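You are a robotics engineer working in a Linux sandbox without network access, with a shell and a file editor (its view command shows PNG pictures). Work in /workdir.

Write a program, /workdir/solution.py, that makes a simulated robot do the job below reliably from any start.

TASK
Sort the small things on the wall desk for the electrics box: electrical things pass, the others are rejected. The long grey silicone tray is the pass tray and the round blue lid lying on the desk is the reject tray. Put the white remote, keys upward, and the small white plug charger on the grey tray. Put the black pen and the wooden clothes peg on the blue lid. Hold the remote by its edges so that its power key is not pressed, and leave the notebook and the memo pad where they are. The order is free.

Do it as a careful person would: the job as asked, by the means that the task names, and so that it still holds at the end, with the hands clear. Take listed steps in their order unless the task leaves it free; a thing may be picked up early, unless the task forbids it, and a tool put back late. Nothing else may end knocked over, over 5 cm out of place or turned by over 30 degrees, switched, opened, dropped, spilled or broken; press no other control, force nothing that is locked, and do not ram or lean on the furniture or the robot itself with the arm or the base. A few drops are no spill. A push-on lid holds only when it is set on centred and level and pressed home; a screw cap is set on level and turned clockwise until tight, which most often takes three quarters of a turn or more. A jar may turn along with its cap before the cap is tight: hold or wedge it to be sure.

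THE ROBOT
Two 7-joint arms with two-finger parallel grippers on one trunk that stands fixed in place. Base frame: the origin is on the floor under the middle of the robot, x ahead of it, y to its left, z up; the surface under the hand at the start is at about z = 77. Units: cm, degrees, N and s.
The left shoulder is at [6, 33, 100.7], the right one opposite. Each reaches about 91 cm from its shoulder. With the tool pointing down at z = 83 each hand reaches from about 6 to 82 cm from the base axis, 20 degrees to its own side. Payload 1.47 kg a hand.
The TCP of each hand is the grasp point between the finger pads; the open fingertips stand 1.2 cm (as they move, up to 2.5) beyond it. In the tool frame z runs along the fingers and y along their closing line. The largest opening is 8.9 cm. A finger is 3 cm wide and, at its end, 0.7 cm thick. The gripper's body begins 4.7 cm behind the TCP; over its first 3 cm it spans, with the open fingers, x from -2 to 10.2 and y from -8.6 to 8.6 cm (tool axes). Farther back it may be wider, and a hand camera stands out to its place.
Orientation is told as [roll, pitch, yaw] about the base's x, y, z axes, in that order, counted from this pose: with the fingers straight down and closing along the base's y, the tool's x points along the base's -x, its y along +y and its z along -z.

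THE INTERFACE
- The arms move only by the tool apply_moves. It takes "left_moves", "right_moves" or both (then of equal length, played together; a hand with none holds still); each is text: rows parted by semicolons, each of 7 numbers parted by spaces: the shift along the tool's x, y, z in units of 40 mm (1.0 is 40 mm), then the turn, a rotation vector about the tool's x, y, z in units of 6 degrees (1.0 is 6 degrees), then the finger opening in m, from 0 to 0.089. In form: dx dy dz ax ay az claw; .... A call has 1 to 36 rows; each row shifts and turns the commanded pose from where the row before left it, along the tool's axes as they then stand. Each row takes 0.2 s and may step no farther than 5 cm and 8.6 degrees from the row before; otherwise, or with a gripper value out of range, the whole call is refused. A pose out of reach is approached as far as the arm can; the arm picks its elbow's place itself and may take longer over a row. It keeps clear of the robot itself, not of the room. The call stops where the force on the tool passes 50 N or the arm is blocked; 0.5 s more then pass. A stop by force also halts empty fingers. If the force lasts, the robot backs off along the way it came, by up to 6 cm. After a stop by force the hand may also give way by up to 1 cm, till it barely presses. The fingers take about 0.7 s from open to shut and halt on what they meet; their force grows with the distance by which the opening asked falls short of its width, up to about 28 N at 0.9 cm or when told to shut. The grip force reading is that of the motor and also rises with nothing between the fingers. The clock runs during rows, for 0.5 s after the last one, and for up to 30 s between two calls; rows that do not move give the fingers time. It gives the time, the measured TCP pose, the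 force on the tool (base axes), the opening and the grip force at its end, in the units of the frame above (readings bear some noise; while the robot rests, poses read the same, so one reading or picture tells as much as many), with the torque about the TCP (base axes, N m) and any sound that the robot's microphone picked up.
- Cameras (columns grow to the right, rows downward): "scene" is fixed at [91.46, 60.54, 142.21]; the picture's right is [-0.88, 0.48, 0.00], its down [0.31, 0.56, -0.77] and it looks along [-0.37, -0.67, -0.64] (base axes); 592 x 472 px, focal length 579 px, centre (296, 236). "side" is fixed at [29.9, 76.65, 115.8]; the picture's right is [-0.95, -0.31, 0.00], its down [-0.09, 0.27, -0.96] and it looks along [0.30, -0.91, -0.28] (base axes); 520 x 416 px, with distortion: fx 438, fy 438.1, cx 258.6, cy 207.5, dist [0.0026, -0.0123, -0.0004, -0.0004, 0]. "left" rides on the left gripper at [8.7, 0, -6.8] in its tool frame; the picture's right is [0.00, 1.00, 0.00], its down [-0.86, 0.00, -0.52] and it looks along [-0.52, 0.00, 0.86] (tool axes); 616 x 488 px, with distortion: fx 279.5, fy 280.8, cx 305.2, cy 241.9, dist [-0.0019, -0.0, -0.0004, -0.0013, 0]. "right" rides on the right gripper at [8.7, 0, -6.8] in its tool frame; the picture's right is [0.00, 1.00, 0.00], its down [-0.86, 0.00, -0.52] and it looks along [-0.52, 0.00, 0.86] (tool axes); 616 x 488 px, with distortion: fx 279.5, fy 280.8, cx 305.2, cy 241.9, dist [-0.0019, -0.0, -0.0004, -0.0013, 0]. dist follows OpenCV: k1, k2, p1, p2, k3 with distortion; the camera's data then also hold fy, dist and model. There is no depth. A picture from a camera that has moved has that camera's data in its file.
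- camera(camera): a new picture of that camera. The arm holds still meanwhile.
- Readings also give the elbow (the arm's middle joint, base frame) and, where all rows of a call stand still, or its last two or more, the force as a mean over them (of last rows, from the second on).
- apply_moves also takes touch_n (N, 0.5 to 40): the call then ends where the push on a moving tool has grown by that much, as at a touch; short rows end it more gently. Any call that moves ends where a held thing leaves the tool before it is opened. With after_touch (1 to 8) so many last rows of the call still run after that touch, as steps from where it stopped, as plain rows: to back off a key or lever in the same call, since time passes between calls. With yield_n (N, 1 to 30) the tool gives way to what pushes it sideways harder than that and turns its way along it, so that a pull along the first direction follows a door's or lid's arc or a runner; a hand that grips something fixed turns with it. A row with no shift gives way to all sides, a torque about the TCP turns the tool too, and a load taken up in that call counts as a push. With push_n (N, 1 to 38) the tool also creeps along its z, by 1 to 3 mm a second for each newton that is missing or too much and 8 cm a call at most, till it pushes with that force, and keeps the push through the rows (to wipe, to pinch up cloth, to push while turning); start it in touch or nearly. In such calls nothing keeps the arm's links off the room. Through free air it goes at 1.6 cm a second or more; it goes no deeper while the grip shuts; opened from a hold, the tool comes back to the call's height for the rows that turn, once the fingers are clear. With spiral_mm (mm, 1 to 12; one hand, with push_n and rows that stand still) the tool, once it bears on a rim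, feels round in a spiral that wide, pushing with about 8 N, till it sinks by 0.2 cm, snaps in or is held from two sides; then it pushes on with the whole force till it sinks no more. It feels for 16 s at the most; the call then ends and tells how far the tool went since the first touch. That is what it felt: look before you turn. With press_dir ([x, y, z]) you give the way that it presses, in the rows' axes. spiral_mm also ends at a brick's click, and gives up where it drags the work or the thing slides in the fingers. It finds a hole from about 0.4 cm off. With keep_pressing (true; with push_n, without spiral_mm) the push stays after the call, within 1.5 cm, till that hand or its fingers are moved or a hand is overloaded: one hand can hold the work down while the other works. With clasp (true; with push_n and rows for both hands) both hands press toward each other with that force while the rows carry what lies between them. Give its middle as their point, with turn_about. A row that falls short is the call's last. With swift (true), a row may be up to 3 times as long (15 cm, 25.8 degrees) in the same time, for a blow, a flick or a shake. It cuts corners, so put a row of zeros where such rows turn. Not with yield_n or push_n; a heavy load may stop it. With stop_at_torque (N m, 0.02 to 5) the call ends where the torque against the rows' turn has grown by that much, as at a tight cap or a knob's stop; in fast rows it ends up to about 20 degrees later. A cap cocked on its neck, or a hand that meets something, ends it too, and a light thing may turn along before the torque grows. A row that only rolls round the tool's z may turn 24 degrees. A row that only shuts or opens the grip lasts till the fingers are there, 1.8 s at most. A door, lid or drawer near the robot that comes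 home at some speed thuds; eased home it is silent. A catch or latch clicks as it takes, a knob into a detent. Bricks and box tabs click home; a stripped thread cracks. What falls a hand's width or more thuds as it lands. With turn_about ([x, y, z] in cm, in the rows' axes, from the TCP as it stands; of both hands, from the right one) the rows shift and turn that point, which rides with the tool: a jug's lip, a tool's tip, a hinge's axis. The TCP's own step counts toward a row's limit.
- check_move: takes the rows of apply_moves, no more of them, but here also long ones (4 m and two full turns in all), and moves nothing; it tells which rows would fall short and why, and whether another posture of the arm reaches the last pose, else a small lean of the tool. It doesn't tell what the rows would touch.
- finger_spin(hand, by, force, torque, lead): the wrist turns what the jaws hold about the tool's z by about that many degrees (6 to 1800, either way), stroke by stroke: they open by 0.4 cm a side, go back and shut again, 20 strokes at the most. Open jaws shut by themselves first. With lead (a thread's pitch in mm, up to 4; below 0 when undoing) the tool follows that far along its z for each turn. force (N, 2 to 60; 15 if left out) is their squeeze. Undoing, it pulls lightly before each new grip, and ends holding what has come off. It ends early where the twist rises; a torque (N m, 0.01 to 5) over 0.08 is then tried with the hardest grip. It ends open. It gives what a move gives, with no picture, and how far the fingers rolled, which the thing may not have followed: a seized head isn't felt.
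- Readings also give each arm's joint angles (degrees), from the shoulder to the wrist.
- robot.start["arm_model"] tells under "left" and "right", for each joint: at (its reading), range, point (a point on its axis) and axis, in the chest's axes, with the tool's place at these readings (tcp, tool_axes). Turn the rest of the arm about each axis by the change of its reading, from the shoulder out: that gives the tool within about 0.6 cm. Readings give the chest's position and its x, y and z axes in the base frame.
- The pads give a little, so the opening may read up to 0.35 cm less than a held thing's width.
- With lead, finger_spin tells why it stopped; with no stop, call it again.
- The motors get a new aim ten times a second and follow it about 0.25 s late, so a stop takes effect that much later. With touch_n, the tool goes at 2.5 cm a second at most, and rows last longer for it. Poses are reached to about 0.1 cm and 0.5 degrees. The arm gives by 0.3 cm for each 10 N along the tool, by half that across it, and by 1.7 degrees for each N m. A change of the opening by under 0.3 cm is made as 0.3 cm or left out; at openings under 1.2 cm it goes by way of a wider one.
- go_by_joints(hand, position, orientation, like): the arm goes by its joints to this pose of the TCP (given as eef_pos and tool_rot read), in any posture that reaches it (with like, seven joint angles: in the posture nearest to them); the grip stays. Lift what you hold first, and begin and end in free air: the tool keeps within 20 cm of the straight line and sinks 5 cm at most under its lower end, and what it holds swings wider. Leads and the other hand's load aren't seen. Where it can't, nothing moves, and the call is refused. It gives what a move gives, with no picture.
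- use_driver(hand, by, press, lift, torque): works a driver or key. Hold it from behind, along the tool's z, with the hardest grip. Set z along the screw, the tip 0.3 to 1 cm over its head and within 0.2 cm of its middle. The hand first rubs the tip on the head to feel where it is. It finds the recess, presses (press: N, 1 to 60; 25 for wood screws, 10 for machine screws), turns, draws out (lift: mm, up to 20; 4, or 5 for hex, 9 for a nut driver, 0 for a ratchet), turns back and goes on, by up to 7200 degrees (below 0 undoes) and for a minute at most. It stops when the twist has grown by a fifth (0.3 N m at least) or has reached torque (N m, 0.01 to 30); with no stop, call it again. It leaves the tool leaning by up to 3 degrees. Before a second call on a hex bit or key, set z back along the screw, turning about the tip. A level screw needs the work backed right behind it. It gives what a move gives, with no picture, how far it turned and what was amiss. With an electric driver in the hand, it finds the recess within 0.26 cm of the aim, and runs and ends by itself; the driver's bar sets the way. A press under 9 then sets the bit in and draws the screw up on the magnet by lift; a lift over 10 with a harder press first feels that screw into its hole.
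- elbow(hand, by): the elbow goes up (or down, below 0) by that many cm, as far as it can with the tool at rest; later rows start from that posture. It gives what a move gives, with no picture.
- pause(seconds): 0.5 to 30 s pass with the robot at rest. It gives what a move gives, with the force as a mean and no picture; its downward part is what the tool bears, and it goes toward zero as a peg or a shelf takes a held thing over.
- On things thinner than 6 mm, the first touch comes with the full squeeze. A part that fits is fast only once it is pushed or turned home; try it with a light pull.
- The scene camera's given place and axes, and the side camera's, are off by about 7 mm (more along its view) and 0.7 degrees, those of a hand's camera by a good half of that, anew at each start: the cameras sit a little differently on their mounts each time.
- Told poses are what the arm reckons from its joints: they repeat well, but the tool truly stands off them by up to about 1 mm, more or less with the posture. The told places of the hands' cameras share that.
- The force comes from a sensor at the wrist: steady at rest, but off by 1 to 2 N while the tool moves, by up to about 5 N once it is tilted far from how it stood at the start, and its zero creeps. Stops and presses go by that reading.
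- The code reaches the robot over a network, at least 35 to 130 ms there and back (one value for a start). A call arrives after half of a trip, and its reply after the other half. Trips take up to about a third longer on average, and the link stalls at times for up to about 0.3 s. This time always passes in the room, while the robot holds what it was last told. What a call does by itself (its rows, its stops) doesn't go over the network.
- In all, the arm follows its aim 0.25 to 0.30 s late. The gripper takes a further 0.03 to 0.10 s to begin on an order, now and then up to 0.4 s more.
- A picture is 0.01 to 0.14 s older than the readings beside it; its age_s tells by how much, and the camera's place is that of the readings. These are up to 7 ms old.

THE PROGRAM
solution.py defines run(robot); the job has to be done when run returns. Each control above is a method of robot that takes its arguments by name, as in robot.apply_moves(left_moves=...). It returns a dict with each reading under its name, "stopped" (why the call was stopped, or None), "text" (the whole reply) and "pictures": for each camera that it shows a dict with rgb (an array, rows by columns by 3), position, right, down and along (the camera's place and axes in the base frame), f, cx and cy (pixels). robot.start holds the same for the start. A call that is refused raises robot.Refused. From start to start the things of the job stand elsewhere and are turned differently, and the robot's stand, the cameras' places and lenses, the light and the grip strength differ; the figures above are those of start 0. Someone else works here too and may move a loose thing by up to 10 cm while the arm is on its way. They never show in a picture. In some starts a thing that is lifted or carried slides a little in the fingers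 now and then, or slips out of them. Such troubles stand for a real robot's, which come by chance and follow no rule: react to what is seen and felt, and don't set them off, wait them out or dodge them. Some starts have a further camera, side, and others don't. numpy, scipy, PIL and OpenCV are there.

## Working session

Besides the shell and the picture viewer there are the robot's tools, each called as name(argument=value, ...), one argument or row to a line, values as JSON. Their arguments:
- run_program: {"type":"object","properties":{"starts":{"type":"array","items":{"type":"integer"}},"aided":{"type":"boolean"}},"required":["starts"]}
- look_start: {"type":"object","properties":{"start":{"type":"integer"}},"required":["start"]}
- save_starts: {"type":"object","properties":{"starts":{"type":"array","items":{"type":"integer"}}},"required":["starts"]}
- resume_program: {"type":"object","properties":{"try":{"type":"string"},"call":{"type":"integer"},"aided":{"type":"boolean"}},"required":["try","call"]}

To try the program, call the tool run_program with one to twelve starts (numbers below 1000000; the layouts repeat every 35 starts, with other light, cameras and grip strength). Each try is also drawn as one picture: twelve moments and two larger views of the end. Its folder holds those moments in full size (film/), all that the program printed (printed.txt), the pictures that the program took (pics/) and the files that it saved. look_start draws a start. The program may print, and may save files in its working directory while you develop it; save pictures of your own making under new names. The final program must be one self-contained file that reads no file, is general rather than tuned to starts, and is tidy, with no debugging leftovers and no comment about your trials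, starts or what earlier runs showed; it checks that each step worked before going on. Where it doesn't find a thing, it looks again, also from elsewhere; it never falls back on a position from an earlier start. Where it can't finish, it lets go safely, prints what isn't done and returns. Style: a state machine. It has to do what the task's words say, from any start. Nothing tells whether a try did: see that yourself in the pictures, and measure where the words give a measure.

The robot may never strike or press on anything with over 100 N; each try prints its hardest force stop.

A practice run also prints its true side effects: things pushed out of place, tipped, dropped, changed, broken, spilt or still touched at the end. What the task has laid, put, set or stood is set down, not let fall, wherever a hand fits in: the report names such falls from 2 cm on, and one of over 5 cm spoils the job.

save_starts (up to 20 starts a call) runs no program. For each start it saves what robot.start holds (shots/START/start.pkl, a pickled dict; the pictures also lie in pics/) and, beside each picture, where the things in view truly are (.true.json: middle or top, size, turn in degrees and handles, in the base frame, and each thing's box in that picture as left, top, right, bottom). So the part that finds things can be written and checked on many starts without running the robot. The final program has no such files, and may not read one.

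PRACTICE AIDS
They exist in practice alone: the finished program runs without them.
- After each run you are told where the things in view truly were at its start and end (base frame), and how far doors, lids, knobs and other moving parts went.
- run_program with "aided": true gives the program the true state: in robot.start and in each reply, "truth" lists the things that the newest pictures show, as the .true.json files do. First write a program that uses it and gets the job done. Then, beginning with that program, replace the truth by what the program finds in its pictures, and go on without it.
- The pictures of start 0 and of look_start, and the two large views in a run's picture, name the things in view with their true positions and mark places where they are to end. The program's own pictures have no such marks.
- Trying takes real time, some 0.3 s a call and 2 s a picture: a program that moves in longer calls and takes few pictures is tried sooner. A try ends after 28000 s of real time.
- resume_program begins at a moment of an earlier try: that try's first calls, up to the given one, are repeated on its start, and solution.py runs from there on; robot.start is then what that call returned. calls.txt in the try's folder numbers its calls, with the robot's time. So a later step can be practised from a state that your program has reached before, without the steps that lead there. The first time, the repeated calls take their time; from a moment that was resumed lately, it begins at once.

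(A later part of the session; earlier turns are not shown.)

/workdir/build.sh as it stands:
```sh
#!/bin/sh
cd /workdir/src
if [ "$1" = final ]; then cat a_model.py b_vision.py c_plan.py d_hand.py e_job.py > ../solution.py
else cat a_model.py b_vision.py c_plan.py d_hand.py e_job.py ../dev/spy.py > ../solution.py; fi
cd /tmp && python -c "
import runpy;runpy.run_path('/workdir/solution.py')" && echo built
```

```bash
cd /workdir && cat src/c_plan.py src/d_hand.py
```

```text
# ---------------------------------------------------------------- planning

HOVER = 6.0                   # how far back from a grasp the hand stops to look
TIP_CLEAR = 0.1               # fingertips above the support while they shut
LEAST_ROOM = 0.15
SAG = 1.0                     # how far a carried thing may slide down in the fingers
TRUNK_ROOM = 36.0             # the hand keeps that far from the robot's middle
PAD_POINTS = grid(np.linspace(-FINGER_HALF, FINGER_HALF, 16), -np.arange(0.05, 3.0, 0.1))


@dataclass(frozen=True)
class Grip:
    """A way to take a thing between the fingers."""
    margins: tuple            # opening beyond the thing to come down with, the roomiest first
    shifts: tuple             # (place along the thing, cost)
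    rolls: tuple = (0, -5, 5, -10, 10)
    by_ends: bool = False
    cost: float = 0.0
    pitches: tuple = tuple(range(-35, 60, 5))
    skews: tuple = (0,)       # how far the fingers may stand askew to its sides
    shorts: tuple = (0,)      # and how far short of its middle

    def width(self, shape):
        return shape.length + shape.prongs if self.by_ends else shape.width


GRIPS = {
    "pen": [Grip((1.8, 1.0), ((0, 0), (-1.2, 1.5), (1.2, 1.5), (-2.4, 5), (2.4, 5)))],
    "peg": [Grip((1.8, 1.0), ((0.8, 0), (0, 0.5), (1.8, 0.7), (-1.2, 2.0)),
                 rolls=(0, -5, 5, -10, 10, -15, 15)),
            Grip((1.7,), ((0, 0),), rolls=(0,), by_ends=True, cost=3.5)],
    "remote": [Grip((2.0, 0.9), ((0, 0), (-1.0, 3), (1.0, 3)), rolls=(0,))],
    "charger": [Grip((2.4, 1.1), ((0, 0), (-0.8, 1.5), (0.8, 1.5))),
                Grip((2.2,), ((0.85, 0),), by_ends=True, cost=6.0)],
}
STRETCHED = dict(rolls=(0,), pitches=(45, 50, 55, 60), skews=range(-40, 41, 5), shorts=np.arange(8) * 0.3)
HAULS = {                     # enough to draw in a thing that lies too far off to be lifted
    "charger": [Grip((4.6,), ((0, 0),), **STRETCHED),
                Grip((2.7,), ((0.6, 0),), by_ends=True, cost=1.0, **STRETCHED)],
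}


@dataclass(frozen=True)
class Grasp:
    arm: Arm
    thing: Thing
    pose: np.ndarray
    width: float
    opening: float
    sink: float               # how far a rolled hand comes down as it shuts
    footing: float            # the height on which the fingertips come down
    cost: float

    def moved_to(self, spots):
        """The hand's poses that put the held thing at spots (x, y, z, yaw)."""
        turn = spots[..., 3] - self.thing.yaw
        poses = np.broadcast_to(self.pose, spots.shape[:-1] + (6,)).copy()
        poses[..., :2] = spots[..., :2] + turned(self.pose[:2] - self.thing.xy, turn)
        poses[..., 2] += spots[..., 2] - self.thing.z - self.sink
        poses[..., 3] += turn
        return self.arm.unwound(poses)

    def held(self, points):
        """Points of the thing as it lay, in the tool frame."""
        return (points + self.sink * UP - self.pose[:3]) @ tool_axes(self.pose)

    def thing_at(self, pose, error):
        """The held thing, with the hand at that pose."""
        foot = carried(self.held(np.append(self.thing.xy, self.thing.z)[None]), pose)[0]
        return replace(self.thing, xy=foot[:2], z=foot[2], error=error,
                       yaw=self.thing.yaw + pose[3] - self.pose[3])


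def crowding(clearance, wanted):
    """A cost for having less room than wanted; infinite for too little."""
    lack = np.maximum(1 - clearance / wanted, 0)
    return np.where(clearance > LEAST_ROOM, 6.0 * lack ** 2, np.inf)


@functools.lru_cache(maxsize=None)
def stance(width, height, opening, pitch, roll):
    """For a tilt of the hand at yaw 0: the tool's point from the middle of the
    gripped patch's foot, the sink, and the smaller of the two pads' patches."""
    pose = np.array([0, 0, 0, 0, pitch, roll], float)
    lowest = [carried(finger_points(gap), pose)[:, 2].min() for gap in (opening, width)]
    level = TIP_CLEAR - min(lowest)
    sink = max(lowest[1] - lowest[0], 0.0)
    patches, middles = [], []
    for side in (-1, 1):
        pad = carried(np.insert(PAD_POINTS + [0, finger_reach(width)], 1, side * width / 2, 1), pose)
        weight = np.clip((0.9 * height - (pad[:, 2] + level - sink)) / 0.1, 1e-9, 1)
        patches.append(0.02 * weight.sum())
        middles.append(weight @ pad[:, :2] / weight.sum())
    return np.append(-np.mean(middles, 0), level), sink, min(patches)


def footings(room, thing):
    """Heights on which the fingertips may come down round a thing, each with the thing
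    as it then lies and a cost: its own, and the tops of what it lies by or leans on."""
    yield thing.z, thing, 0.0
    for other in room.others(thing.name):
        gap = other.distance(thing.footprint()).min()
        if other.name in SUPPORTS and other.top > thing.z + 0.1 and gap < 2.0:
            leans = gap < -0.3 and other.seat > thing.z + 0.1
            yield other.top, replace(thing, z=other.seat) if leans else thing, 4.0


def hand_poses(thing, grip, opening, footing):
    """Rows of a pose, its sink and its cost, for each way to apply a grip."""
    width, rows = grip.width(thing.shape), []
    for pitch, roll in itertools.product(grip.pitches, grip.rolls):
        offset, sink, patch = stance(width, round(thing.top - footing, 1), opening, pitch, roll)
        if patch < 0.06:
            continue
        tilt = grip.cost + (pitch / 25) ** 2 + (roll / 9) ** 2 + 0.1 / patch
        for flip, skew, short, (shift, cost) in itertools.product((0, 180), grip.skews, grip.shorts,
                                                                  grip.shifts):
            yaw = thing.yaw + 90 * grip.by_ends + flip + skew
            xy = thing.xy + shift * heading(thing.yaw) + turned(offset - [short, 0, 0], yaw)
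            cost += tilt + (abs(skew) / 12 + 1.5 * short) ** 2
            rows.append((*xy, footing + offset[2], yaw, pitch, roll, sink, cost))
    return np.array(rows).reshape(-1, 8)


def grasps(room, arm, thing, grips):
    """Every feasible grasp of a thing by one arm."""
    found = []
    for (footing, lying, extra), grip in itertools.product(footings(room, thing), grips):
        width = grip.width(thing.shape)
        for rank, margin in enumerate(grip.margins):
            opening = min(width + margin, WIDE_OPEN)
            rows = hand_poses(lying, grip, opening, footing)
            if not len(rows):
                continue
            poses = arm.unwound(rows[:, :6])
            costs = rows[:, 7] + extra + rank
            costs += np.maximum(arm.strain(poses), arm.strain(shifted(poses, 3 * UP)))
            keep = np.isfinite(costs)
            poses, sinks, costs = poses[keep], rows[keep, 6], costs[keep]
            if not len(poses):
                continue
            costs += crowding(np.min([arm.clearance(room, backed(poses, back), opening, thing.name)
                                      for back in (0, 0.7, 2.5, HOVER)], 0), 0.9)
            found += [Grasp(arm, lying, pose, width, opening, sink, footing, cost)
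                      for pose, sink, cost in zip(poses, sinks, costs) if np.isfinite(cost)]
    return found


def underside(shape, spots):
    """A shape's footprint at each of several spots (x, y, yaw)."""
    return spots[:, None, :2] + turned(footprint(shape), spots[:, None, -1])


def tray_spots(room, thing):
    """Free places (x, y, z, yaw) for a thing on its tray, and a cost for each."""
    tray = room.things[GOALS[thing.name]]
    yaws = np.arange(0, 360, 10.0)
    if tray.name == "lid":
        across = {"pen": (0, -1.5, 1.5), "peg": (-3.4, 3.4)}[thing.name]
        local = grid((0, -0.8, 0.8) if thing.name == "peg" else (0,), across, yaws)
        spots = np.column_stack([tray.xy + turned(local, local[:, 2]), local[:, 2]])
        costs = 0.3 * np.abs(local[:, 0]) + 2.0 * (np.abs(local[:, 1]) - abs(across[0]))
    else:
        inward = tray.yaw + 180 * (abs(wrap(tray.yaw - room.wall.yaw)) > 90)
        local = grid(span(10.5, 1.5), span(1.5, 1.5), yaws)
        spots = np.column_stack([tray.xy + turned(local, inward), inward + local[:, 2]])
        along = {"remote": -3.0, "charger": 9.0}[thing.name]
        inside = -tray.distance(underside(thing.shape, spots)).max(-1) - tray.shape.rim
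        costs = (0.25 * np.abs(local[:, 0] - along) + 0.4 * np.abs(local[:, 1])
                 + np.where(room.wall.distance(spots) < DESK_DEPTH - 6, 0, np.inf)
                 + crowding(inside - 0.4, 2.5))
    outline = underside(thing.shape, spots)
    gaps = [other.distance(outline).min(-1) for other in room.others(thing.name) if other is not tray]
    costs += crowding(np.min(gaps + [room.wall.distance(outline).min(-1)], 0) - 0.3, 2.0)
    keep = np.isfinite(costs)
    return np.insert(spots[keep], 2, tray.seat, axis=1), costs[keep]


def desk_spots(room, thing, arm):
    """Places to which a thing can be slid over the desk toward an arm, and their costs."""
    moves = grid((7.0, 4.0), span(45, 15))
    ways = moves[:, :1] * heading(bearing(arm.shoulder[:2] - thing.xy) + moves[:, 1])
    spots = np.column_stack([thing.xy + ways, np.tile([thing.z, thing.yaw], (len(ways), 1))])
    swept = np.hstack([thing.footprint() + share * ways[:, None] for share in (0.5, 1.0)])
    costs = 7.0 - moves[:, 0] + np.abs(moves[:, 1]) / 15
    costs += crowding(room.clearance(with_z(swept, thing.z + 0.1), 0.0, thing.name), 3.0)
    keep = np.isfinite(costs) & (room.wall.distance(spots) < DESK_DEPTH - 5)
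    return spots[keep], costs[keep]


def best_spot(room, grasp, spots, costs):
    """The cheapest of the spots for a held thing, with its cost; None if it can't reach any."""
    if not len(spots):
        return None, np.inf
    arm, poses = grasp.arm, grasp.moved_to(spots)
    costs = costs + np.maximum(arm.strain(poses), arm.strain(shifted(poses, 3 * UP)))
    costs += np.abs(poses[:, 3] - grasp.pose[3]) / 150
    order = np.argsort(costs)[:120]
    poses = shifted(poses[order], (0.05 + grasp.sink) * UP)
    room_left = np.min([arm.clearance(room, backed(poses, back), grasp.opening, grasp.thing.name)
                        for back in (0, 2.5, HOVER)], 0)
    costs = costs[order] + crowding(room_left, 1.2)
    return (spots[order[costs.argmin()]], costs.min()) if np.isfinite(costs.min()) else (None, np.inf)


def best_transfer(room, candidates, spots, costs):
    """The grasp and the spot that are cheapest together, or two Nones."""
    best, least = (None, None), np.inf
    for grasp in sorted(candidates, key=lambda grasp: grasp.cost):
        if grasp.cost + costs.min(initial=np.inf) >= least:
            break
        spot, cost = best_spot(room, grasp, spots, costs)
        if grasp.cost + cost < least:
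            best, least = (grasp, spot), grasp.cost + cost
    return best


def between(start, end, step):
    """Poses from after `start` up to `end`, in steps short enough for one row."""
    change = end - start
    count = max(np.linalg.norm(change[:3]) / step, np.abs(change[3:]).sum() / (2.7 * step), 1)
    return np.linspace(start, end, int(np.ceil(count - 1e-6)) + 1)[1:]


def trace(start, stops, step):
    return np.concatenate([between(a, b, step) for a, b in zip([start, *stops], stops)])


def route(room, arm, start, end, gap, floor, grasp=None):
    """Stops of a free way between two poses whose middle part keeps the tool's point at
    `floor` or higher, or None.  With a grasp, its thing rides along, low over the desk."""
    ignore = grasp.thing.name if grasp else None
    load = grasp.held(with_z(grasp.thing.footprint(), grasp.thing.z - SAG)) if grasp else None

    def margins(poses):
        """How far each pose is within each of the limits."""
        limits = [arm.clearance(room, poses, gap, ignore) - 2.0, arm.slack(poses) - 0.8,
                  np.linalg.norm(poses[:, :2], axis=1) - TRUNK_ROOM, 185 - np.abs(arm.twist(poses))]
        if grasp:
            limits += [room.clearance(carried(load, poses), 0.0, ignore) - 1.5,
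                       DESK_DEPTH - 8 - room.wall.distance(poses)]
        return np.array(limits)

    def drawn_in(pose, height, pull):
        inward = heading(bearing(arm.shoulder - pose[:3])) - heading(room.wall.yaw)
        inward *= pull / np.linalg.norm(inward)
        return shifted(pose, [*inward, max(height - pose[2], 0)])

    allowed = np.minimum(margins(np.array([start, end])).min(1) - 0.1, 0)
    ways = []
    for lift, first, last in itertools.product((0, 1, 2, 5, 10, 16), *[(0, 3, 8, 16)] * 2):
        out, back = drawn_in(start, floor + lift, first), drawn_in(end, floor + lift, last)
        cost = (4 if grasp else 1) * lift + first + last
        ways.append((cost, [out, back, end]))
        ways.append((cost + 6, [out, np.append(out[:3], end[3:]), back, end]))
        ways.append((cost + 6, [out, np.append(back[:3], start[3:]), back, end]))
    for _, stops in sorted(ways, key=lambda way: way[0]):
        if (margins(trace(start, stops, 1.5)).min(1) >= allowed).all():
            return stops
    return None


def lookouts(room, arm, xy, distance):
    """Poses from which a hand's camera sees a point on the desk from that far, with costs."""
    angles = grid(np.arange(-180, 180, 15), np.arange(0, 61, 10), (0,))
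    poses = np.column_stack([np.zeros((len(angles), 3)), angles])
    axes = tool_axes(poses)
    aim = axes @ (CAMERA_AIM + [0.15, 0, 0])
    aim /= np.linalg.norm(aim, axis=1, keepdims=True)
    poses[:, :3] = np.append(xy, DESK_Z) - distance * aim - axes @ CAMERA_PLACE
    poses = arm.unwound(poses)
    costs = arm.strain(poses) + crowding(arm.clearance(room, poses, WIDE_OPEN) - 2.0, 3.0)
    costs += 12 * (1 + aim[:, 2]) + np.abs(arm.twist(poses)) / 60
    keep = (np.isfinite(costs) & (poses[:, 2] > DESK_Z + 9)
            & (np.linalg.norm(poses[:, :2], axis=1) > TRUNK_ROOM))
    return zip(poses[keep], costs[keep])


def readiness(arm):
    """A pose over the middle of the desk at which the upper arm can stand upright."""
    yaw = -25.0 * np.sign(arm.shoulder[1])
    return np.array([*(arm.shoulder[:2] + 48 * heading(yaw)), arm.shoulder[2], yaw, 0, 0])


def parking(room, arm):
    """A pose in front of the arm's shoulder, out of the other arm's way."""
    outward = np.sign(arm.shoulder[1]) * np.array([8.0, 3.0, -2.0])
    poses = shifted(np.zeros((3, 6)), arm.shoulder + REST + grid((0,), outward, (0,)))
    return poses[np.argmax(np.minimum(arm.clearance(room, poses, WIDE_OPEN), 4.0))]


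# ---------------------------------------------------------------- the robot

ROW_SHIFT, ROW_TURN, MOST_ROWS = 4.0, 6.0, 36
MOST_WINDING = 60.0


class Trouble(Exception):
    """A step did not go as planned."""


class Hand:
    """Drives one arm and keeps its latest readings."""

    def __init__(self, robot, name):
        self.robot = robot
        self.name = name
        self.arm = Arm(name, robot.start)
        self.mount = Mount()
        self.readings = robot.start
        self.opening = WIDE_OPEN

    def read(self, what):
        return np.array(self.readings[f"{self.name}_{what}"], float)

    @property
    def gap(self):
        return float(self.read("finger_gap"))

    @property
    def holds(self):
        return self.opening == 0 and self.gap > 0.45

    @property
    def pose(self):
        axes = Rotation.from_euler("xyz", self.read("tool_rot"), degrees=True).as_matrix()
        turn = Rotation.from_matrix(axes @ READING_ZERO @ FINGERS_DOWN)
        yaw, roll, pitch = turn.as_euler("ZXY", degrees=True)
        twist = self.arm.wrist_sign * self.read("joint angles")[6]
        return self.arm.unwound([*self.read("eef_pos"), yaw, -pitch, roll], twist)

    @property
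    def wound(self):
        """Whether the upper arm is twisted, which leads to a joint's end or a low elbow."""
        return abs(self.read("joint angles")[2]) > MOST_WINDING

    def is_at(self, pose, distance, angle):
        miss = self.pose - pose
        return np.linalg.norm(miss[:3]) < distance and np.abs(wrap(miss[3:])).max() < angle

    def view(self, reply=None):
        """What the hand's camera shows, in a reply or in a new picture."""
        reply = reply or self.robot.camera(camera=self.name)
        return self.mount.view(reply["pictures"][self.name], self.pose, self.gap)

    def rows(self, poses):
        poses = np.vstack([self.pose, poses])
        axes = tool_axes(poses)
        inverse = np.swapaxes(axes[:-1], 1, 2)
        shifts = (inverse @ np.diff(poses[:, :3], axis=0)[..., None])[..., 0]
        turns = Rotation.from_matrix(inverse @ axes[1:]).as_rotvec(degrees=True)
        rows = np.column_stack([shifts / ROW_SHIFT, turns / ROW_TURN])
        return "; ".join(" ".join(f"{value:.5f}" for value in (*row, self.opening / 100))
                         for row in rows)

    def follow(self, poses, **options):
        """Goes through the poses, one a row.  Tells why it was stopped, if it was."""
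        for first in range(0, len(poses), MOST_ROWS):
            moves = {f"{self.name}_moves": self.rows(poses[first:first + MOST_ROWS])}
            self.readings = self.robot.apply_moves(**moves, **options)
            if self.readings["stopped"]:
                return self.readings["stopped"]
        return None

    def go(self, stops, step=3.0):
        """Goes through the stops and makes sure that it has arrived."""
        for way in (stops, stops[-1:]):
            poses = trace(self.pose, way, step)
            stopped = self.follow(np.vstack([poses, poses[-1]]))
            if stopped:
                raise Trouble(f"the {self.name} hand was {stopped.split(';')[0]}")
            if self.is_at(stops[-1], 0.35, 2.0):
                return
        raise Trouble(f"the {self.name} hand fell short of its aim")

    def unwind(self):
        """Stands the upper arm upright, then turns the shoulder round under it."""
        self.readings = self.robot.elbow(hand=self.name, by=30)
        if self.wound:
            first, _, third, *rest = self.read("joint angles").tolist()
            self.readings = self.robot.go_by_joints(
                hand=self.name, position=self.read("eef_pos").tolist(),
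                orientation=self.read("tool_rot").tolist(), like=[wrap(first + third), 0, 0, *rest])

    def feel(self, quick, depth, force):
        """Goes to a pose, then creeps down from it.  Tells whether it touched something."""
        poses = np.vstack([between(self.pose, quick, 0.5),
                           between(quick, shifted(quick, -depth * UP), 0.08)])
        return bool(self.follow(poses, touch_n=force))

    def set_fingers(self, opening, rise=0.0):
        self.opening = opening
        self.follow(np.linspace(self.pose, shifted(self.pose, rise * UP), 4)[[1, 2, 3, 3]])
```

```bash
cd /workdir && cat src/e_job.py dev/spy.py dev/sm.sh; ls runs
```

```text
# ---------------------------------------------------------------- the state machine

MOST_TRIES = 8                # approaches to one thing
MOST_TROUBLES = 16
MOST_CHECKS = 3
SURVEY_ROUNDS = 3
LOST = 40.0                   # the error of a thing that may be anywhere
TRAVEL_Z = DESK_Z + 10.0
CARRY_RISE = 2.0
STATIONS = ((-4, 25), (30, 24), (12, 30), (-20, 20), (52, 24))    # left of the lid, from the wall


class State(Enum):
    ORIENT = auto()           # find the lid and the wall
    SURVEY = auto()           # look for the things whose place isn't known
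    CHOOSE = auto()           # plan the next thing's grasp and spot
    APPROACH = auto()         # hover over it and look again
    GRASP = auto()
    HAUL = auto()             # slide a far thing within reach
    CARRY = auto()
    PLACE = auto()
    RECOVER = auto()          # let go safely and draw back
    CHECK = auto()            # see that everything lies where it should
    REPORT = auto()
    END = auto()


def displaced(thing, other):
    """How far a thing's ends lie from those of another sighting of it."""
    turn = np.radians(abs(wrap(thing.yaw - other.yaw, 180)))
    return np.linalg.norm(thing.xy - other.xy) + turn * min(thing.shape.length / 2, 2.0)


class Job:
    """Each state is a method of the same name that tells the next state."""

    def __init__(self, robot):
        self.robot = robot
        self.room = Room()
        self.sight = Sight(self.room)
        self.hands = {name: Hand(robot, name) for name in HANDS}
        self.hand = self.hands["left"]
        self.sought = set(SHAPES) - {"lid"}
        self.placed = set()
        self.transfer = self.spot = None
        self.hauling = False
        self.failed = []
        self.tries = Counter()
        self.troubles = self.outlooks = self.checks = 0

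    def run(self):
        state = State.ORIENT
        while state is not State.END:
            try:
                state = getattr(self, state.name.lower())()
            except (Trouble, self.robot.Refused) as trouble:
                print(f"Trouble in {state.name}: {trouble}")
                self.troubles += 1
                state = State.RECOVER if self.troubles <= MOST_TROUBLES + 2 else State.REPORT

    # ------------------------------------------------------------ states

    def orient(self):
        start = self.robot.start
        fixed = [View(picture) for name, picture in start["pictures"].items() if name not in HANDS]
        views = [(hand.name, hand.view(start)) for hand in self.hands.values()]
        turns = list(itertools.product((100, 50, 0), self.hands.values()))
        while not self.sight.orient([view for _, view in views], fixed):
            if not turns:
                return State.REPORT
            twist, hand = turns.pop(0)
            side, pose = np.sign(hand.arm.shoulder[1]), hand.pose
            yaw = np.sign(hand.arm.twist(pose)) * twist
            place = hand.arm.shoulder + [28, -8 * side, 5]
            hand.go([np.append(place, pose[3:]), np.append(place, [yaw, 20, 0])])
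            views.append((hand.name, hand.view()))
        for camera, view in views:
            self.sight.take_bearings(camera, view)
        return State.SURVEY

    def survey(self):
        visited = []
        for _ in range(SURVEY_ROUNDS):
            for xy, distance in self.targets():
                if not self.sought and self.outlooks >= 2:
                    return State.CHOOSE
                if self.go_to_lookout(xy, distance, visited):
                    self.outlooks += 1
                    self.look()
            self.sought -= {"memo", "notebook"}
            for name in self.sought & set(self.room.things):
                self.room.things[name] = replace(self.room.things[name], error=LOST)
        return State.CHOOSE

    def choose(self):
        self.placed = {name for name in self.placed if self.lies_right(name)}
        for name in GOALS:
            if name not in self.placed and self.tries[name] < MOST_TRIES and self.plan(name):
                return State.APPROACH
        return State.CHECK

    def approach(self):
        grasp, name = self.transfer, self.transfer.thing.name
        self.tries[name] += 1
        self.take_hand(grasp.arm.name)
        self.reach_out(backed(grasp.pose, HOVER), grasp.opening)
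        self.sought.add(name)
        if name not in self.look():
            self.failed.append(grasp)
            return State.SURVEY
        if (self.plan(name) and self.transfer.arm is grasp.arm
                and self.hand.is_at(backed(self.transfer.pose, HOVER), 2.5, 16)):
            return State.GRASP
        return State.CHOOSE

    def grasp(self):
        grasp, hand, name = self.transfer, self.hand, self.transfer.thing.name
        above = (grasp.thing.top + 0.7 - grasp.footing) / -tool_axes(grasp.pose)[2, 2]
        hand.opening = grasp.opening
        hand.go([backed(grasp.pose, HOVER), backed(grasp.pose, min(above, HOVER))], 1.5)
        if name not in self.look([name]) or displaced(self.room.things[name], grasp.thing) > 0.9:
            raise Trouble(f"the {name} is not where it was")
        touched = hand.feel(shifted(grasp.pose, 0.7 * UP), grasp.footing - DESK_Z + 1.6, 2.5)
        tips = carried(finger_points(grasp.opening), np.array([hand.pose, grasp.pose]))[..., 2].min(1)
        if not touched or tips[0] > grasp.footing + 0.45:
            raise Trouble(f"the fingers did not come down beside the {name}")
        level = hand.pose[2] + tips[1] - grasp.footing - grasp.sink + 0.03
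        hand.follow(np.array([[*grasp.pose[:2], level, *grasp.pose[3:]]]))
        hand.set_fingers(0.0)
        if hand.holds and self.hauling:
            return State.HAUL
        if not 0.55 * grasp.width < hand.gap < grasp.width + 0.7:
            raise Trouble(f"the fingers did not close on the {name}")
        return State.CARRY

    def haul(self):
        self.hand.go([shifted(self.hand.pose, [*(self.spot[:2] - self.transfer.thing.xy), 0.1])], 0.7)
        self.let_go(2.5)
        self.look()
        return State.SURVEY

    def carry(self):
        grasp, hand = self.transfer, self.hand
        height = max(grasp.thing.z, self.spot[2], DESK_Z + 1.2) + CARRY_RISE
        floor = grasp.pose[2] - grasp.sink + height - grasp.thing.z
        hand.go([shifted(hand.pose, (floor - hand.pose[2]) * UP)], 1.0)
        for _ in range(3):
            self.make_sure_of_hold()
            self.travel(grasp.moved_to(np.array([*self.spot[:2], height, self.spot[3]])), 0.0, floor)
            self.make_sure_of_hold()
            self.look()
            spots, costs = tray_spots(self.room, grasp.thing)
            change = np.abs(wrap(spots[:, 3] - self.spot[3])) / 20
            self.spot, _ = best_spot(self.room, grasp, spots, costs + change)
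            if self.spot is None:
                raise Trouble(f"there is no room for the {grasp.thing.name}")
            if hand.is_at(grasp.moved_to(np.array([*self.spot[:2], height, self.spot[3]])), 2.0, 12):
                return State.PLACE
        raise Trouble(f"the {GOALS[grasp.thing.name]} does not stay in its place")

    def place(self):
        grasp, hand, name = self.transfer, self.hand, self.transfer.thing.name
        pose = grasp.moved_to(self.spot)
        hand.go([shifted(pose, (hand.pose[2] - pose[2]) * UP)], 1.0)
        touched = hand.feel(shifted(pose, 1.2 * UP), 3.4, 4.0)
        self.make_sure_of_hold()
        if not touched:
            raise Trouble(f"nothing bears the {name}")
        self.placed.add(name)
        self.let_go(1.0)
        self.look()
        return State.SURVEY

    def recover(self):
        grasp, hand = self.transfer, self.hand
        if grasp:
            self.failed.append(grasp)
            self.sought.add(grasp.thing.name)
        if hand.holds:
            hand.feel(hand.pose, grasp.thing_at(hand.pose, 0).z - DESK_Z + 1.5, 4.0)
            self.room.fallen.add(grasp.thing.name)
            self.let_go(1.5)
        elif hand.opening == 0:
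            hand.follow(between(hand.pose, shifted(hand.pose, 2 * UP), 1.0))
            self.room.fallen.add(grasp.thing.name)
            self.let_go(2.5)
        else:
            self.draw_back()
        self.transfer = None
        if self.troubles > MOST_TROUBLES or not self.room.wall:
            return State.REPORT
        self.look()
        return State.SURVEY

    def check(self):
        self.checks += 1
        self.sought |= set(GOALS) | set(GOALS.values())
        self.survey()
        self.placed = {name for name in self.placed if self.lies_right(name)}
        return State.REPORT if len(self.placed) == len(GOALS) or self.checks >= MOST_CHECKS else State.CHOOSE

    def report(self):
        for name, tray in GOALS.items():
            if name in self.sought:
                print(f"Not done: the {name} could not be found.")
            elif not self.lies_right(name):
                print(f"Not done: the {name} is not on the {tray}.")
        return State.END

    # ------------------------------------------------------------ steps

    def look(self, names=SHAPES):
        """Updates the room from the working hand's camera, and tells what it shows."""
        view = self.hand.view()
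        if self.hand.holds:
            load = self.transfer.thing_at(self.hand.pose, 0.0)
            view.hide(corners(load))
            names = [name for name in names if name != load.name]
        seen = self.sight.study(self.hand.name, view, names, self.sought)
        self.sought -= seen
        return seen

    def let_go(self, error):
        """Opens the fingers and draws back; the thing is then sought where they left it."""
        grasp, hand = self.transfer, self.hand
        thing = grasp.thing_at(hand.pose, error)
        self.room.things[thing.name] = replace(thing, z=float(self.room.support(thing.name, thing.xy)))
        self.sought.add(thing.name)
        self.transfer = None
        hand.set_fingers(grasp.opening, grasp.sink + 0.05)
        self.draw_back()

    def draw_back(self):
        pose = self.hand.pose
        back = min(HOVER, (TRAVEL_Z - pose[2]) / -tool_axes(pose)[2, 2])
        if back > 0.5:
            self.hand.follow(trace(pose, [backed(pose, back)] * 2, 1.5))

    def targets(self):
        """Points of the desk to look at, and from how far: first where sought things were."""
        for name in SHAPES:
            if name in self.sought and name in self.room.things:
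                yield self.room.things[name].xy, 34.0 if name in SUPPORTS else 26.0
        wall, lid = self.room.wall, self.room.things["lid"]
        for left, depth in STATIONS:
            yield lid.xy + turned(np.array([wall.distance(lid.xy) - depth, left]), wall.yaw), 36.0

    def lies_right(self, name):
        if not {name, GOALS[name]} <= set(self.room.things):
            return False
        tray = self.room.things[GOALS[name]]
        return tray.distance(self.room.things[name].footprint()).max() + tray.shape.rim < 0.8

    def make_sure_of_hold(self):
        if not self.hand.holds:
            raise Trouble(f"the {self.transfer.thing.name} slipped out")

    def plan(self, name):
        """Plans a thing's grasp and its spot, or else a haul.  Tells whether there is a way."""
        self.transfer = self.spot = None
        if {name, GOALS[name]} & self.sought:
            return False
        room, thing = self.room, self.room.things[name]
        candidates = [grasp for hand in self.hands.values()
                      for grasp in self.options(hand, thing, GRIPS[name])]
        self.transfer, self.spot = best_transfer(room, candidates, *tray_spots(room, thing))
        self.hauling = self.transfer is None
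        for hand in self.hands.values():
            if self.transfer is None:
                self.transfer, self.spot = best_transfer(
                    room, self.options(hand, thing, HAULS.get(name, ())), *desk_spots(room, thing, hand.arm))
        return self.transfer is not None

    def options(self, hand, thing, grips):
        """A hand's grasps; those at hand are cheaper, and those like a failed one dearer."""
        here = hand.pose
        failed = np.array([other.pose for other in self.failed
                           if other.arm is hand.arm and other.thing.name == thing.name]).reshape(-1, 6)
        for grasp in grasps(self.room, hand.arm, thing, grips):
            away = np.any(np.abs(here - grasp.pose) > [2 * HOVER] * 3 + [13] * 3)
            failures = np.all(np.abs(failed - grasp.pose) < [1.5] * 3 + [13] * 3, 1).sum()
            yield replace(grasp, cost=grasp.cost + 1.5 * away + 3 * failures)

    def reach_out(self, pose, opening):
        """Takes the empty hand to a pose, and sees that its arm arrives in a good posture."""
        if not self.hand.wound:
            self.travel(pose, opening)
        if self.hand.wound:
            self.travel(readiness(self.hand.arm), WIDE_OPEN)
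            self.hand.unwind()
            self.travel(pose, opening)

    def travel(self, pose, opening, floor=TRAVEL_Z):
        hand = self.hand
        grasp = self.transfer if hand.holds else None
        stops = route(self.room, hand.arm, hand.pose, pose, max(opening, hand.gap), floor, grasp)
        if stops is None:
            raise Trouble(f"there is no free way for the {hand.name} hand")
        hand.opening = opening
        hand.go(stops, 1.5 if grasp else 3.0)

    def take_hand(self, name):
        """Makes a hand the working one, with the other out of its way."""
        for hand in self.hands.values():
            pose = parking(self.room, hand.arm)
            if hand.name != name and not hand.is_at(pose, 6.0, 20):
                self.hand = hand
                self.travel(pose, WIDE_OPEN)
        self.hand = self.hands[name]

    def go_to_lookout(self, xy, distance, visited):
        """Takes a camera to a new place from which it sees a point.  Tells whether it has."""
        options = [(cost + 3.0 * (hand is not self.hand), hand, pose)
                   for hand in self.hands.values()
                   for pose, cost in lookouts(self.room, hand.arm, xy, distance)
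                   if all(np.linalg.norm(pose[:3] - other[:3]) > 12 or abs(wrap(pose[3] - other[3])) > 50
                          for other in visited)]
        for _, hand, pose in sorted(options, key=lambda option: option[0])[:4]:
            if route(self.room, hand.arm, hand.pose, pose, WIDE_OPEN, TRAVEL_Z):
                visited.append(pose)
                self.take_hand(hand.name)
                self.reach_out(pose, WIDE_OPEN)
                return True
        return False


def run(robot):
    Job(robot).run()


import pickle as _pk,builtins as _bi,time as _tm
_F=open('dbg.txt','w')
def _log(*a): _bi.print(*a,file=_F,flush=True)
def print(*a): _log('PRINT',*a);_bi.print(*a)
_NAMES={'air conditioner remote':('remote',90),'silicone iron rest':('tray',90),'pen':('pen',-90),'blue tub lid':('lid',0),'clothes peg':('peg',0),'plug charger':('charger',0),'notebook':('notebook',90),'memo pad':('memo',90),'wet wipes tub':('tub',0)}
def _tthing(t):
    n,dy=_NAMES[t['name']];xy=np.array(t['centre'][:2]);yaw=t['yaw']+dy
    if n=='charger': xy=xy-.85*heading(yaw)
    if n=='peg' and t['tilt']<45: xy=xy+.38*heading(yaw+90)
    if n=='pen': xy=xy-.4*heading(yaw)
    return Thing(n,SHAPES.get(n,TUB),xy,t['foot_top_z'][0],yaw,t['tilt'])
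class _Spy:
    def __init__(s,r): s.r=r;s.start=r.start;s.Refused=r.Refused;s.log=[('start',{},r.start)];s.truth={}
    def __getattr__(s,n):
        f=getattr(s.r,n)
        def g(**k):
            r=f(**k);s.log.append((n,k,r))
            if n=='camera': s.truth={_NAMES[t['name']][0]:_tthing(t) for t in r.get('truth',[]) if t['name'] in _NAMES}
            if n in('apply_moves','elbow','go_by_joints'):
                h=k.get('hand') or ('left' if 'left_moves' in k else 'right')
                _log('   .',len(s.log)-1,r['clock'],h,k[h+'_moves'].count(';')+1 if n=='apply_moves' else n,r[h+'_eef_pos'],r[h+'_tool_rot'],'F',r[h+'_contact_force'],'gap',r[h+'_finger_gap'],'q',np.round(r[h+'_joint angles']).astype(int).tolist(),'e',np.round(r[h+'_elbow']).astype(int).tolist(),*[l for l in r['text'].split('\n') if 'reach' in l],'STOP '+str(r['stopped'])[:90] if r['stopped'] else '')
            return r
        return g
class _Job(Job):
    def look(s,names=SHAPES):
        t0=_tm.process_time();old=dict(s.room.things);seen=super().look(names);out=[]
        for n in [*SHAPES,'tub']:
            a=s.room.things.get(n);b=s.robot.truth.get(n)
            if n in seen or a is not old.get(n):
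                m=n+('' if a is not old.get(n) else '=')+('*' if a.shape is not SHAPES.get(n,TUB) else '')
                if n in old and displaced(a,old[n])>1.5 and n not in('lid','tub'): m+=' MOVED(%.1f)'%displaced(a,old[n])
                if b:
                    e=b.local(a.xy);dy=0 if n in('lid','tub') else wrap(a.yaw-b.yaw,360 if n in('peg','charger','remote') else 180)
                    m+='(%.1f %.1f %.0f%s)'%(*e,dy,' tilt%d'%b.error if b.error>3 and n not in('lid','pen') else '')+(' BAD' if np.linalg.norm(e)>1.2 or abs(wrap(dy,180))>8 else '')
                out.append(m)
        _log('  look',len(s.robot.log)-1,s.hand.name,' '.join(out),'| sought',*sorted(s.sought),'| cpu %.1f'%(_tm.process_time()-t0))
        return seen
    def plan(s,name):
        t0=_tm.process_time();ok=super().plan(name);g=s.transfer
        if ok: _log('  plan',name,'HAUL'*s.hauling,g.arm.name,g.pose.round(1).tolist(),'open %.1f w %.1f foot %.1f cost %.1f'%(g.opening,g.width,g.footing,g.cost),'spot',s.spot.round(1).tolist(),'cpu %.1f'%(_tm.process_time()-t0))
        else: _log('  NO PLAN',name,s.room.things.get(name) and (s.room.things[name].xy.round(1),round(s.room.things[name].yaw)))
        return ok
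for _s in State:
    if _s is not State.END:
        def _w(self,_n=_s.name.lower()):
            _log(_n.upper());return getattr(Job,_n)(self)
        setattr(_Job,_s.name.lower(),_w)
def run(robot):
    robot=_Spy(robot)
    try: _Job(robot).run()
    finally: _pk.dump(robot.log,open('log.pkl','wb'))
#!/bin/sh
# summary of runs: notable lines only
for d in "$@"; do echo "== $d"; grep -nE "PRINT|BAD|MOVED|NO PLAN|reach|left the tool|\*|blocked" $d/dbg.txt | cut -c1-270; done
002_start0
003_start0
004_start0
005_start10
005_start17
005_start4
005_start6
006_start6
007_start1
007_start11
007_start2
007_start3
007_start5
007_start7
007_start8
007_start9
008_start0
009_start1
009_start2
009_start3
009_start4
009_start5
009_start6
010_start10
010_start11
010_start12
010_start13
010_start7
010_start8
010_start9
```

```bash
cd /workdir && ./build.sh
```

```text
built
```

run_program(
  starts=[9,13,14,15,16,17],
  aided=true,
)

```text
start 9: the program ran to its end; ended at 179 s after 81 calls; force stops 0; side effects: none; picture: runs/011_start9/film.png
truly, at the start (base frame, cm): air conditioner remote middle [58.1, 17.6, 79.1], turned -45.0 degrees; silicone iron rest middle [44.9, -3.9, 77.6], turned 45.0 degrees; pen middle [65.5, 17.3, 78.7], turned -55.0 degrees; blue tub lid middle [71.4, -3.5, 77.5], turned -45.0 degrees; clothes peg middle [58.4, -23.8, 77.5], turned 97.0 degrees; plug charger middle [76.1, 34.9, 78.2], turned 2.0 degrees; power key middle [57.8, 17.2, 80.2], slid to -0.0 (shut 0.0, open 0.2); notebook middle [61.8, 13.9, 77.6], turned -51.0 degrees; peg jaw middle [57.6, -23.4, 77.5], turned to -0.0 degrees (shut 0.0, open 15.0); memo pad middle [58.1, 5.5, 78.6], turned -69.0 degrees; right desk drawer middle [62.7, 10.0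, 68.0], slid to 0.0 (shut 0.0, open 28.0); wet wipes tub middle [96.4, 33.3, 83.8], turned -67.0 degrees
truly, at the end (base frame, cm): air conditioner remote middle [42.6, -1.5, 78.5], turned -135.0 degrees; silicone iron rest middle [44.9, -3.9, 77.6], turned 45.0 degrees; pen middle [71.0, -3.2, 78.4], turned -110.0 degrees; blue tub lid middle [71.4, -3.5, 77.5], turned -45.0 degrees; clothes peg middle [72.8, 0.0, 78.4], turned 160.0 degrees; plug charger middle [51.8, -9.4, 78.8], turned 46.0 degrees; power key middle [42.2, -1.1, 79.6], slid to -0.0 (shut 0.0, open 0.2); memo pad middle [58.1, 5.5, 78.6], turned -69.0 degrees; notebook middle [61.8, 13.9, 77.6], turned -51.0 degrees; peg jaw middle [72.1, -0.5, 78.4], turned to -0.0 degrees (shut 0.0, open 15.0); right desk drawer middle [62.7, 10.0, 68.0], slid to 0.0 (shut 0.0, open 28.0)
truly, parts that move: power key slides from 0 (shut) to 2 (open) mm: -0 at the start, -0 to -0 on the way, -0 at the end; peg jaw turns from 0 (shut) to 15 (open) degrees: -0 at the start, -0 to -0 on the way, -0 at the end; right desk drawer slides from 0 (shut) to 280 (open) mm: 0 at the start, 0 to 0 on the way, 0 at the end; left desk drawer slides from 0 (shut) to 280 (open) mm: 0 at the start, 0 to 0 on the way, 0 at the end

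start 13: the program ran to its end; ended at 178 s after 76 calls; force stops 0; side effects: none; picture: runs/011_start13/film.png
truly, at the start (base frame, cm): air conditioner remote middle [65.5, 7.3, 79.1], turned -45.0 degrees; silicone iron rest middle [52.3, -14.1, 77.6], turned 45.0 degrees; pen middle [72.9, 7.0, 78.7], turned -55.0 degrees; blue tub lid middle [78.8, -13.8, 77.5], turned -45.0 degrees; clothes peg middle [70.7, -27.2, 77.5], turned -82.0 degrees; plug charger middle [89.9, 27.1, 78.2], turned 44.0 degrees; memo pad middle [65.6, -4.7, 78.6], turned -69.0 degrees; power key middle [65.2, 7.0, 80.2], slid to -0.0 (shut 0.0, open 0.2); peg jaw middle [71.5, -27.5, 77.5], turned to -0.0 degrees (shut 0.0, open 15.0); notebook middle [69.2, 3.6, 77.6], turned -51.0 degrees; right desk drawer middle [66.3, -0.6, 68.0], slid to 0.0 (shut 0.0, open 28.0)
truly, at the end (base frame, cm): air conditioner remote middle [51.1, -12.1, 78.5], turned -135.0 degrees; silicone iron rest middle [52.3, -14.1, 77.6], turned 45.0 degrees; pen middle [78.6, -14.2, 78.4], turned -60.0 degrees; blue tub lid middle [79.0, -13.9, 77.5], turned -45.0 degrees; clothes peg middle [77.3, -11.4, 78.4], turned 30.0 degrees; plug charger middle [60.2, -21.5, 78.8], turned -46.0 degrees; power key middle [50.7, -11.8, 79.6], slid to -0.0 (shut 0.0, open 0.2); memo pad middle [65.6, -4.7, 78.6], turned -69.0 degrees; notebook middle [69.2, 3.6, 77.6], turned -51.0 degrees; peg jaw middle [77.3, -10.5, 78.4], turned to -0.0 degrees (shut 0.0, open 15.0); right desk drawer middle [66.3, -0.6, 68.0], slid to 0.0 (shut 0.0, open 28.0)
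truly, parts that move: power key slides from 0 (shut) to 2 (open) mm: -0 at the start, -0 to -0 on the way, -0 at the end; peg jaw turns from 0 (shut) to 15 (open) degrees: -0 at the start, -0 to -0 on the way, -0 at the end; right desk drawer slides from 0 (shut) to 280 (open) mm: 0 at the start, 0 to 0 on the way, 0 at the end; left desk drawer slides from 0 (shut) to 280 (open) mm: 0 at the start, 0 to 0 on the way, 0 at the end

start 14: the program ran to its end; ended at 206 s after 95 calls; force stops 0; side effects: none; picture: runs/011_start14/film.png
truly, at the start (base frame, cm): air conditioner remote middle [62.2, 6.5, 79.1], turned -45.0 degrees; silicone iron rest middle [48.9, -15.0, 77.6], turned 45.0 degrees; pen middle [69.5, 6.2, 78.7], turned -55.0 degrees; blue tub lid middle [75.4, -14.6, 77.5], turned -45.0 degrees; clothes peg middle [66.9, -26.1, 77.5], turned -8.0 degrees; plug charger middle [88.4, 8.9, 78.2], turned 109.0 degrees; peg jaw middle [67.5, -25.5, 77.5], turned to -0.0 degrees (shut 0.0, open 15.0); memo pad middle [62.2, -5.6, 78.6], turned -69.0 degrees; power key middle [61.8, 6.1, 80.2], slid to -0.0 (shut 0.0, open 0.2); notebook middle [65.8, 2.8, 77.6], turned -51.0 degrees
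truly, at the end (base frame, cm): air conditioner remote middle [46.8, -12.4, 78.5], turned -135.0 degrees; silicone iron rest middle [48.9, -15.0, 77.6], turned 45.0 degrees; pen middle [74.8, -14.6, 78.4], turned -71.0 degrees; blue tub lid middle [75.4, -14.6, 77.5], turned -45.0 degrees; clothes peg middle [74.1, -11.8, 78.4], turned 20.0 degrees; plug charger middle [55.9, -20.3, 78.8], turned 45.0 degrees; power key middle [46.4, -12.0, 79.6], slid to -0.0 (shut 0.0, open 0.2); memo pad middle [62.2, -5.6, 78.6], turned -69.0 degrees; notebook middle [65.8, 2.8, 77.6], turned -51.0 degrees; peg jaw middle [74.3, -10.9, 78.4], turned to -0.0 degrees (shut 0.0, open 15.0); right desk drawer middle [62.7, 2.9, 68.0], slid to 0.0 (shut 0.0, open 28.0)
truly, parts that move: peg jaw turns from 0 (shut) to 15 (open) degrees: -0 at the start, -0 to -0 on the way, -0 at the end; power key slides from 0 (shut) to 2 (open) mm: -0 at the start, -0 to -0 on the way, -0 at the end; right desk drawer slides from 0 (shut) to 280 (open) mm: 0 at the start, 0 to 0 on the way, 0 at the end; left desk drawer slides from 0 (shut) to 280 (open) mm: 0 at the start, 0 to 0 on the way, 0 at the end
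Trouble in CARRY: the left hand was stopped in row 5 (left hand): the held thing left the tool
Trouble in CARRY: the left hand was stopped in row 5 (left hand): the held thing left the tool

start 15: the program ran to its end; ended at 212 s after 93 calls; force stops 0; side effects: none; picture: runs/011_start15/film.png
truly, at the start (base frame, cm): air conditioner remote middle [68.8, 10.6, 79.1], turned -45.0 degrees; silicone iron rest middle [55.6, -10.9, 77.6], turned 45.0 degrees; pen middle [76.2, 10.3, 78.7], turned -55.0 degrees; blue tub lid middle [82.1, -10.5, 77.5], turned -45.0 degrees; clothes peg middle [76.9, -21.2, 77.5], turned 101.0 degrees; plug charger middle [87.7, 37.6, 78.2], turned 53.0 degrees; memo pad middle [68.8, -1.5, 78.6], turned -69.0 degrees; power key middle [68.4, 10.2, 80.2], slid to -0.0 (shut 0.0, open 0.2); peg jaw middle [76.1, -20.9, 77.5], turned to -0.0 degrees (shut 0.0, open 15.0); notebook middle [72.5, 6.9, 77.6], turned -51.0 degrees; right desk drawer middle [69.8, 2.9, 68.0], slid to 0.0 (shut 0.0, open 28.0)
truly, at the end (base frame, cm): air conditioner remote middle [53.6, -8.4, 78.5], turned -136.0 degrees; silicone iron rest middle [55.6, -10.9, 77.6], turned 45.0 degrees; pen middle [81.6, -10.4, 78.4], turned -50.0 degrees; blue tub lid middle [82.2, -10.5, 77.5], turned -45.0 degrees; clothes peg middle [79.7, -7.8, 78.4], turned -140.0 degrees; plug charger middle [62.8, -17.7, 78.8], turned -45.0 degrees; power key middle [53.3, -8.1, 79.6], slid to -0.0 (shut 0.0, open 0.2); memo pad middle [68.8, -1.5, 78.6], turned -69.0 degrees; notebook middle [72.5, 6.9, 77.6], turned -51.0 degrees; peg jaw middle [79.8, -8.7, 78.4], turned to -0.0 degrees (shut 0.0, open 15.0); right desk drawer middle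 [69.8, 2.9, 68.0], slid to 0.0 (shut 0.0, open 28.0)
truly, parts that move: power key slides from 0 (shut) to 2 (open) mm: -0 at the start, -0 to -0 on the way, -0 at the end; peg jaw turns from 0 (shut) to 15 (open) degrees: -0 at the start, -0 to -0 on the way, -0 at the end; right desk drawer slides from 0 (shut) to 280 (open) mm: 0 at the start, 0 to 0 on the way, 0 at the end; left desk drawer slides from 0 (shut) to 280 (open) mm: 0 at the start, 0 to 0 on the way, 0 at the end

start 16: the program ran to its end; ended at 203 s after 89 calls; force stops 0; side effects: none; picture: runs/011_start16/film.png
truly, at the start (base frame, cm): air conditioner remote middle [64.8, 6.6, 79.1], turned -45.0 degrees; silicone iron rest middle [51.6, -14.8, 77.6], turned 45.0 degrees; pen middle [72.2, 6.3, 78.7], turned -55.0 degrees; blue tub lid middle [78.1, -14.5, 77.5], turned -45.0 degrees; clothes peg middle [68.8, -28.3, 77.5], turned -48.0 degrees; plug charger middle [87.5, 26.1, 78.2], turned 114.0 degrees; peg jaw middle [69.7, -28.1, 77.5], turned to -0.0 degrees (shut 0.0, open 15.0); memo pad middle [64.8, -5.4, 78.6], turned -69.0 degrees; power key middle [64.5, 6.2, 80.2], slid to -0.0 (shut 0.0, open 0.2); notebook middle [68.5, 2.9, 77.6], turned -51.0 degrees
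truly, at the end (base frame, cm): air conditioner remote middle [49.7, -12.2, 78.5], turned -136.0 degrees; silicone iron rest middle [51.6, -14.8, 77.6], turned 45.0 degrees; pen middle [77.7, -14.9, 78.4], turned -60.0 degrees; blue tub lid middle [78.3, -14.6, 77.5], turned -45.0 degrees; clothes peg middle [76.8, -11.9, 78.4], turned 30.0 degrees; plug charger middle [58.6, -21.2, 78.8], turned 135.0 degrees; power key middle [49.3, -11.8, 79.6], slid to -0.0 (shut 0.0, open 0.2); memo pad middle [64.8, -5.4, 78.6], turned -69.0 degrees; notebook middle [68.5, 2.9, 77.6], turned -51.0 degrees; peg jaw middle [76.9, -11.1, 78.4], turned to -0.0 degrees (shut 0.0, open 15.0); right desk drawer middle [69.8, 2.9, 68.0], slid to 0.0 (shut 0.0, open 28.0)
truly, parts that move: peg jaw turns from 0 (shut) to 15 (open) degrees: -0 at the start, -0 to -0 on the way, -0 at the end; power key slides from 0 (shut) to 2 (open) mm: -0 at the start, -0 to -0 on the way, -0 at the end; right desk drawer slides from 0 (shut) to 280 (open) mm: 0 at the start, 0 to 0 on the way, 0 at the end; left desk drawer slides from 0 (shut) to 280 (open) mm: 0 at the start, 0 to 0 on the way, 0 at the end

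start 17: the program ran to its end; ended at 214 s after 96 calls; force stops 0; side effects: none; picture: runs/011_start17/film.png
truly, at the start (base frame, cm): air conditioner remote middle [57.9, 13.8, 79.1], turned -45.0 degrees; silicone iron rest middle [44.7, -7.6, 77.6], turned 45.0 degrees; pen middle [65.3, 13.5, 78.7], turned -55.0 degrees; blue tub lid middle [71.2, -7.3, 77.5], turned -45.0 degrees; clothes peg middle [68.4, -19.9, 77.5], turned -31.0 degrees; plug charger middle [85.8, 23.8, 78.2], turned 142.0 degrees; memo pad middle [57.9, 1.8, 78.6], turned -69.0 degrees; power key middle [57.6, 13.4, 80.2], slid to -0.0 (shut 0.0, open 0.2); peg jaw middle [69.2, -19.5, 77.5], turned to -0.0 degrees (shut 0.0, open 15.0); notebook middle [61.6, 10.1, 77.6], turned -51.0 degrees; right desk drawer middle [62.7, 10.0, 68.0], slid to 0.0 (shut 0.0, open 28.0)
truly, at the end (base frame, cm): air conditioner remote middle [42.6, -5.4, 78.5], turned -134.0 degrees; silicone iron rest middle [44.7, -7.6, 77.6], turned 45.0 degrees; pen middle [70.8, -7.6, 78.4], turned -60.0 degrees; blue tub lid middle [71.3, -7.3, 77.5], turned -45.0 degrees; clothes peg middle [69.7, -4.7, 78.4], turned 29.0 degrees; plug charger middle [52.0, -13.0, 78.8], turned 47.0 degrees; power key middle [42.2, -5.0, 79.6], slid to -0.0 (shut 0.0, open 0.2); memo pad middle [57.9, 1.8, 78.6], turned -69.0 degrees; notebook middle [61.6, 10.1, 77.6], turned -51.0 degrees; peg jaw middle [69.8, -3.8, 78.4], turned to -0.0 degrees (shut 0.0, open 15.0); right desk drawer middle [62.7, 10.0, 68.0], slid to 0.0 (shut 0.0, open 28.0)
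truly, parts that move: power key slides from 0 (shut) to 2 (open) mm: -0 at the start, -0 to -0 on the way, -0 at the end; peg jaw turns from 0 (shut) to 15 (open) degrees: -0 at the start, -0 to -0 on the way, -0 at the end; right desk drawer slides from 0 (shut) to 280 (open) mm: 0 at the start, 0 to 0 on the way, 0 at the end; left desk drawer slides from 0 (shut) to 280 (open) mm: 0 at the start, 0 to 0 on the way, 0 at the end
Trouble in CARRY: the left hand was stopped in row 21 (left hand): the held thing left the tool
```

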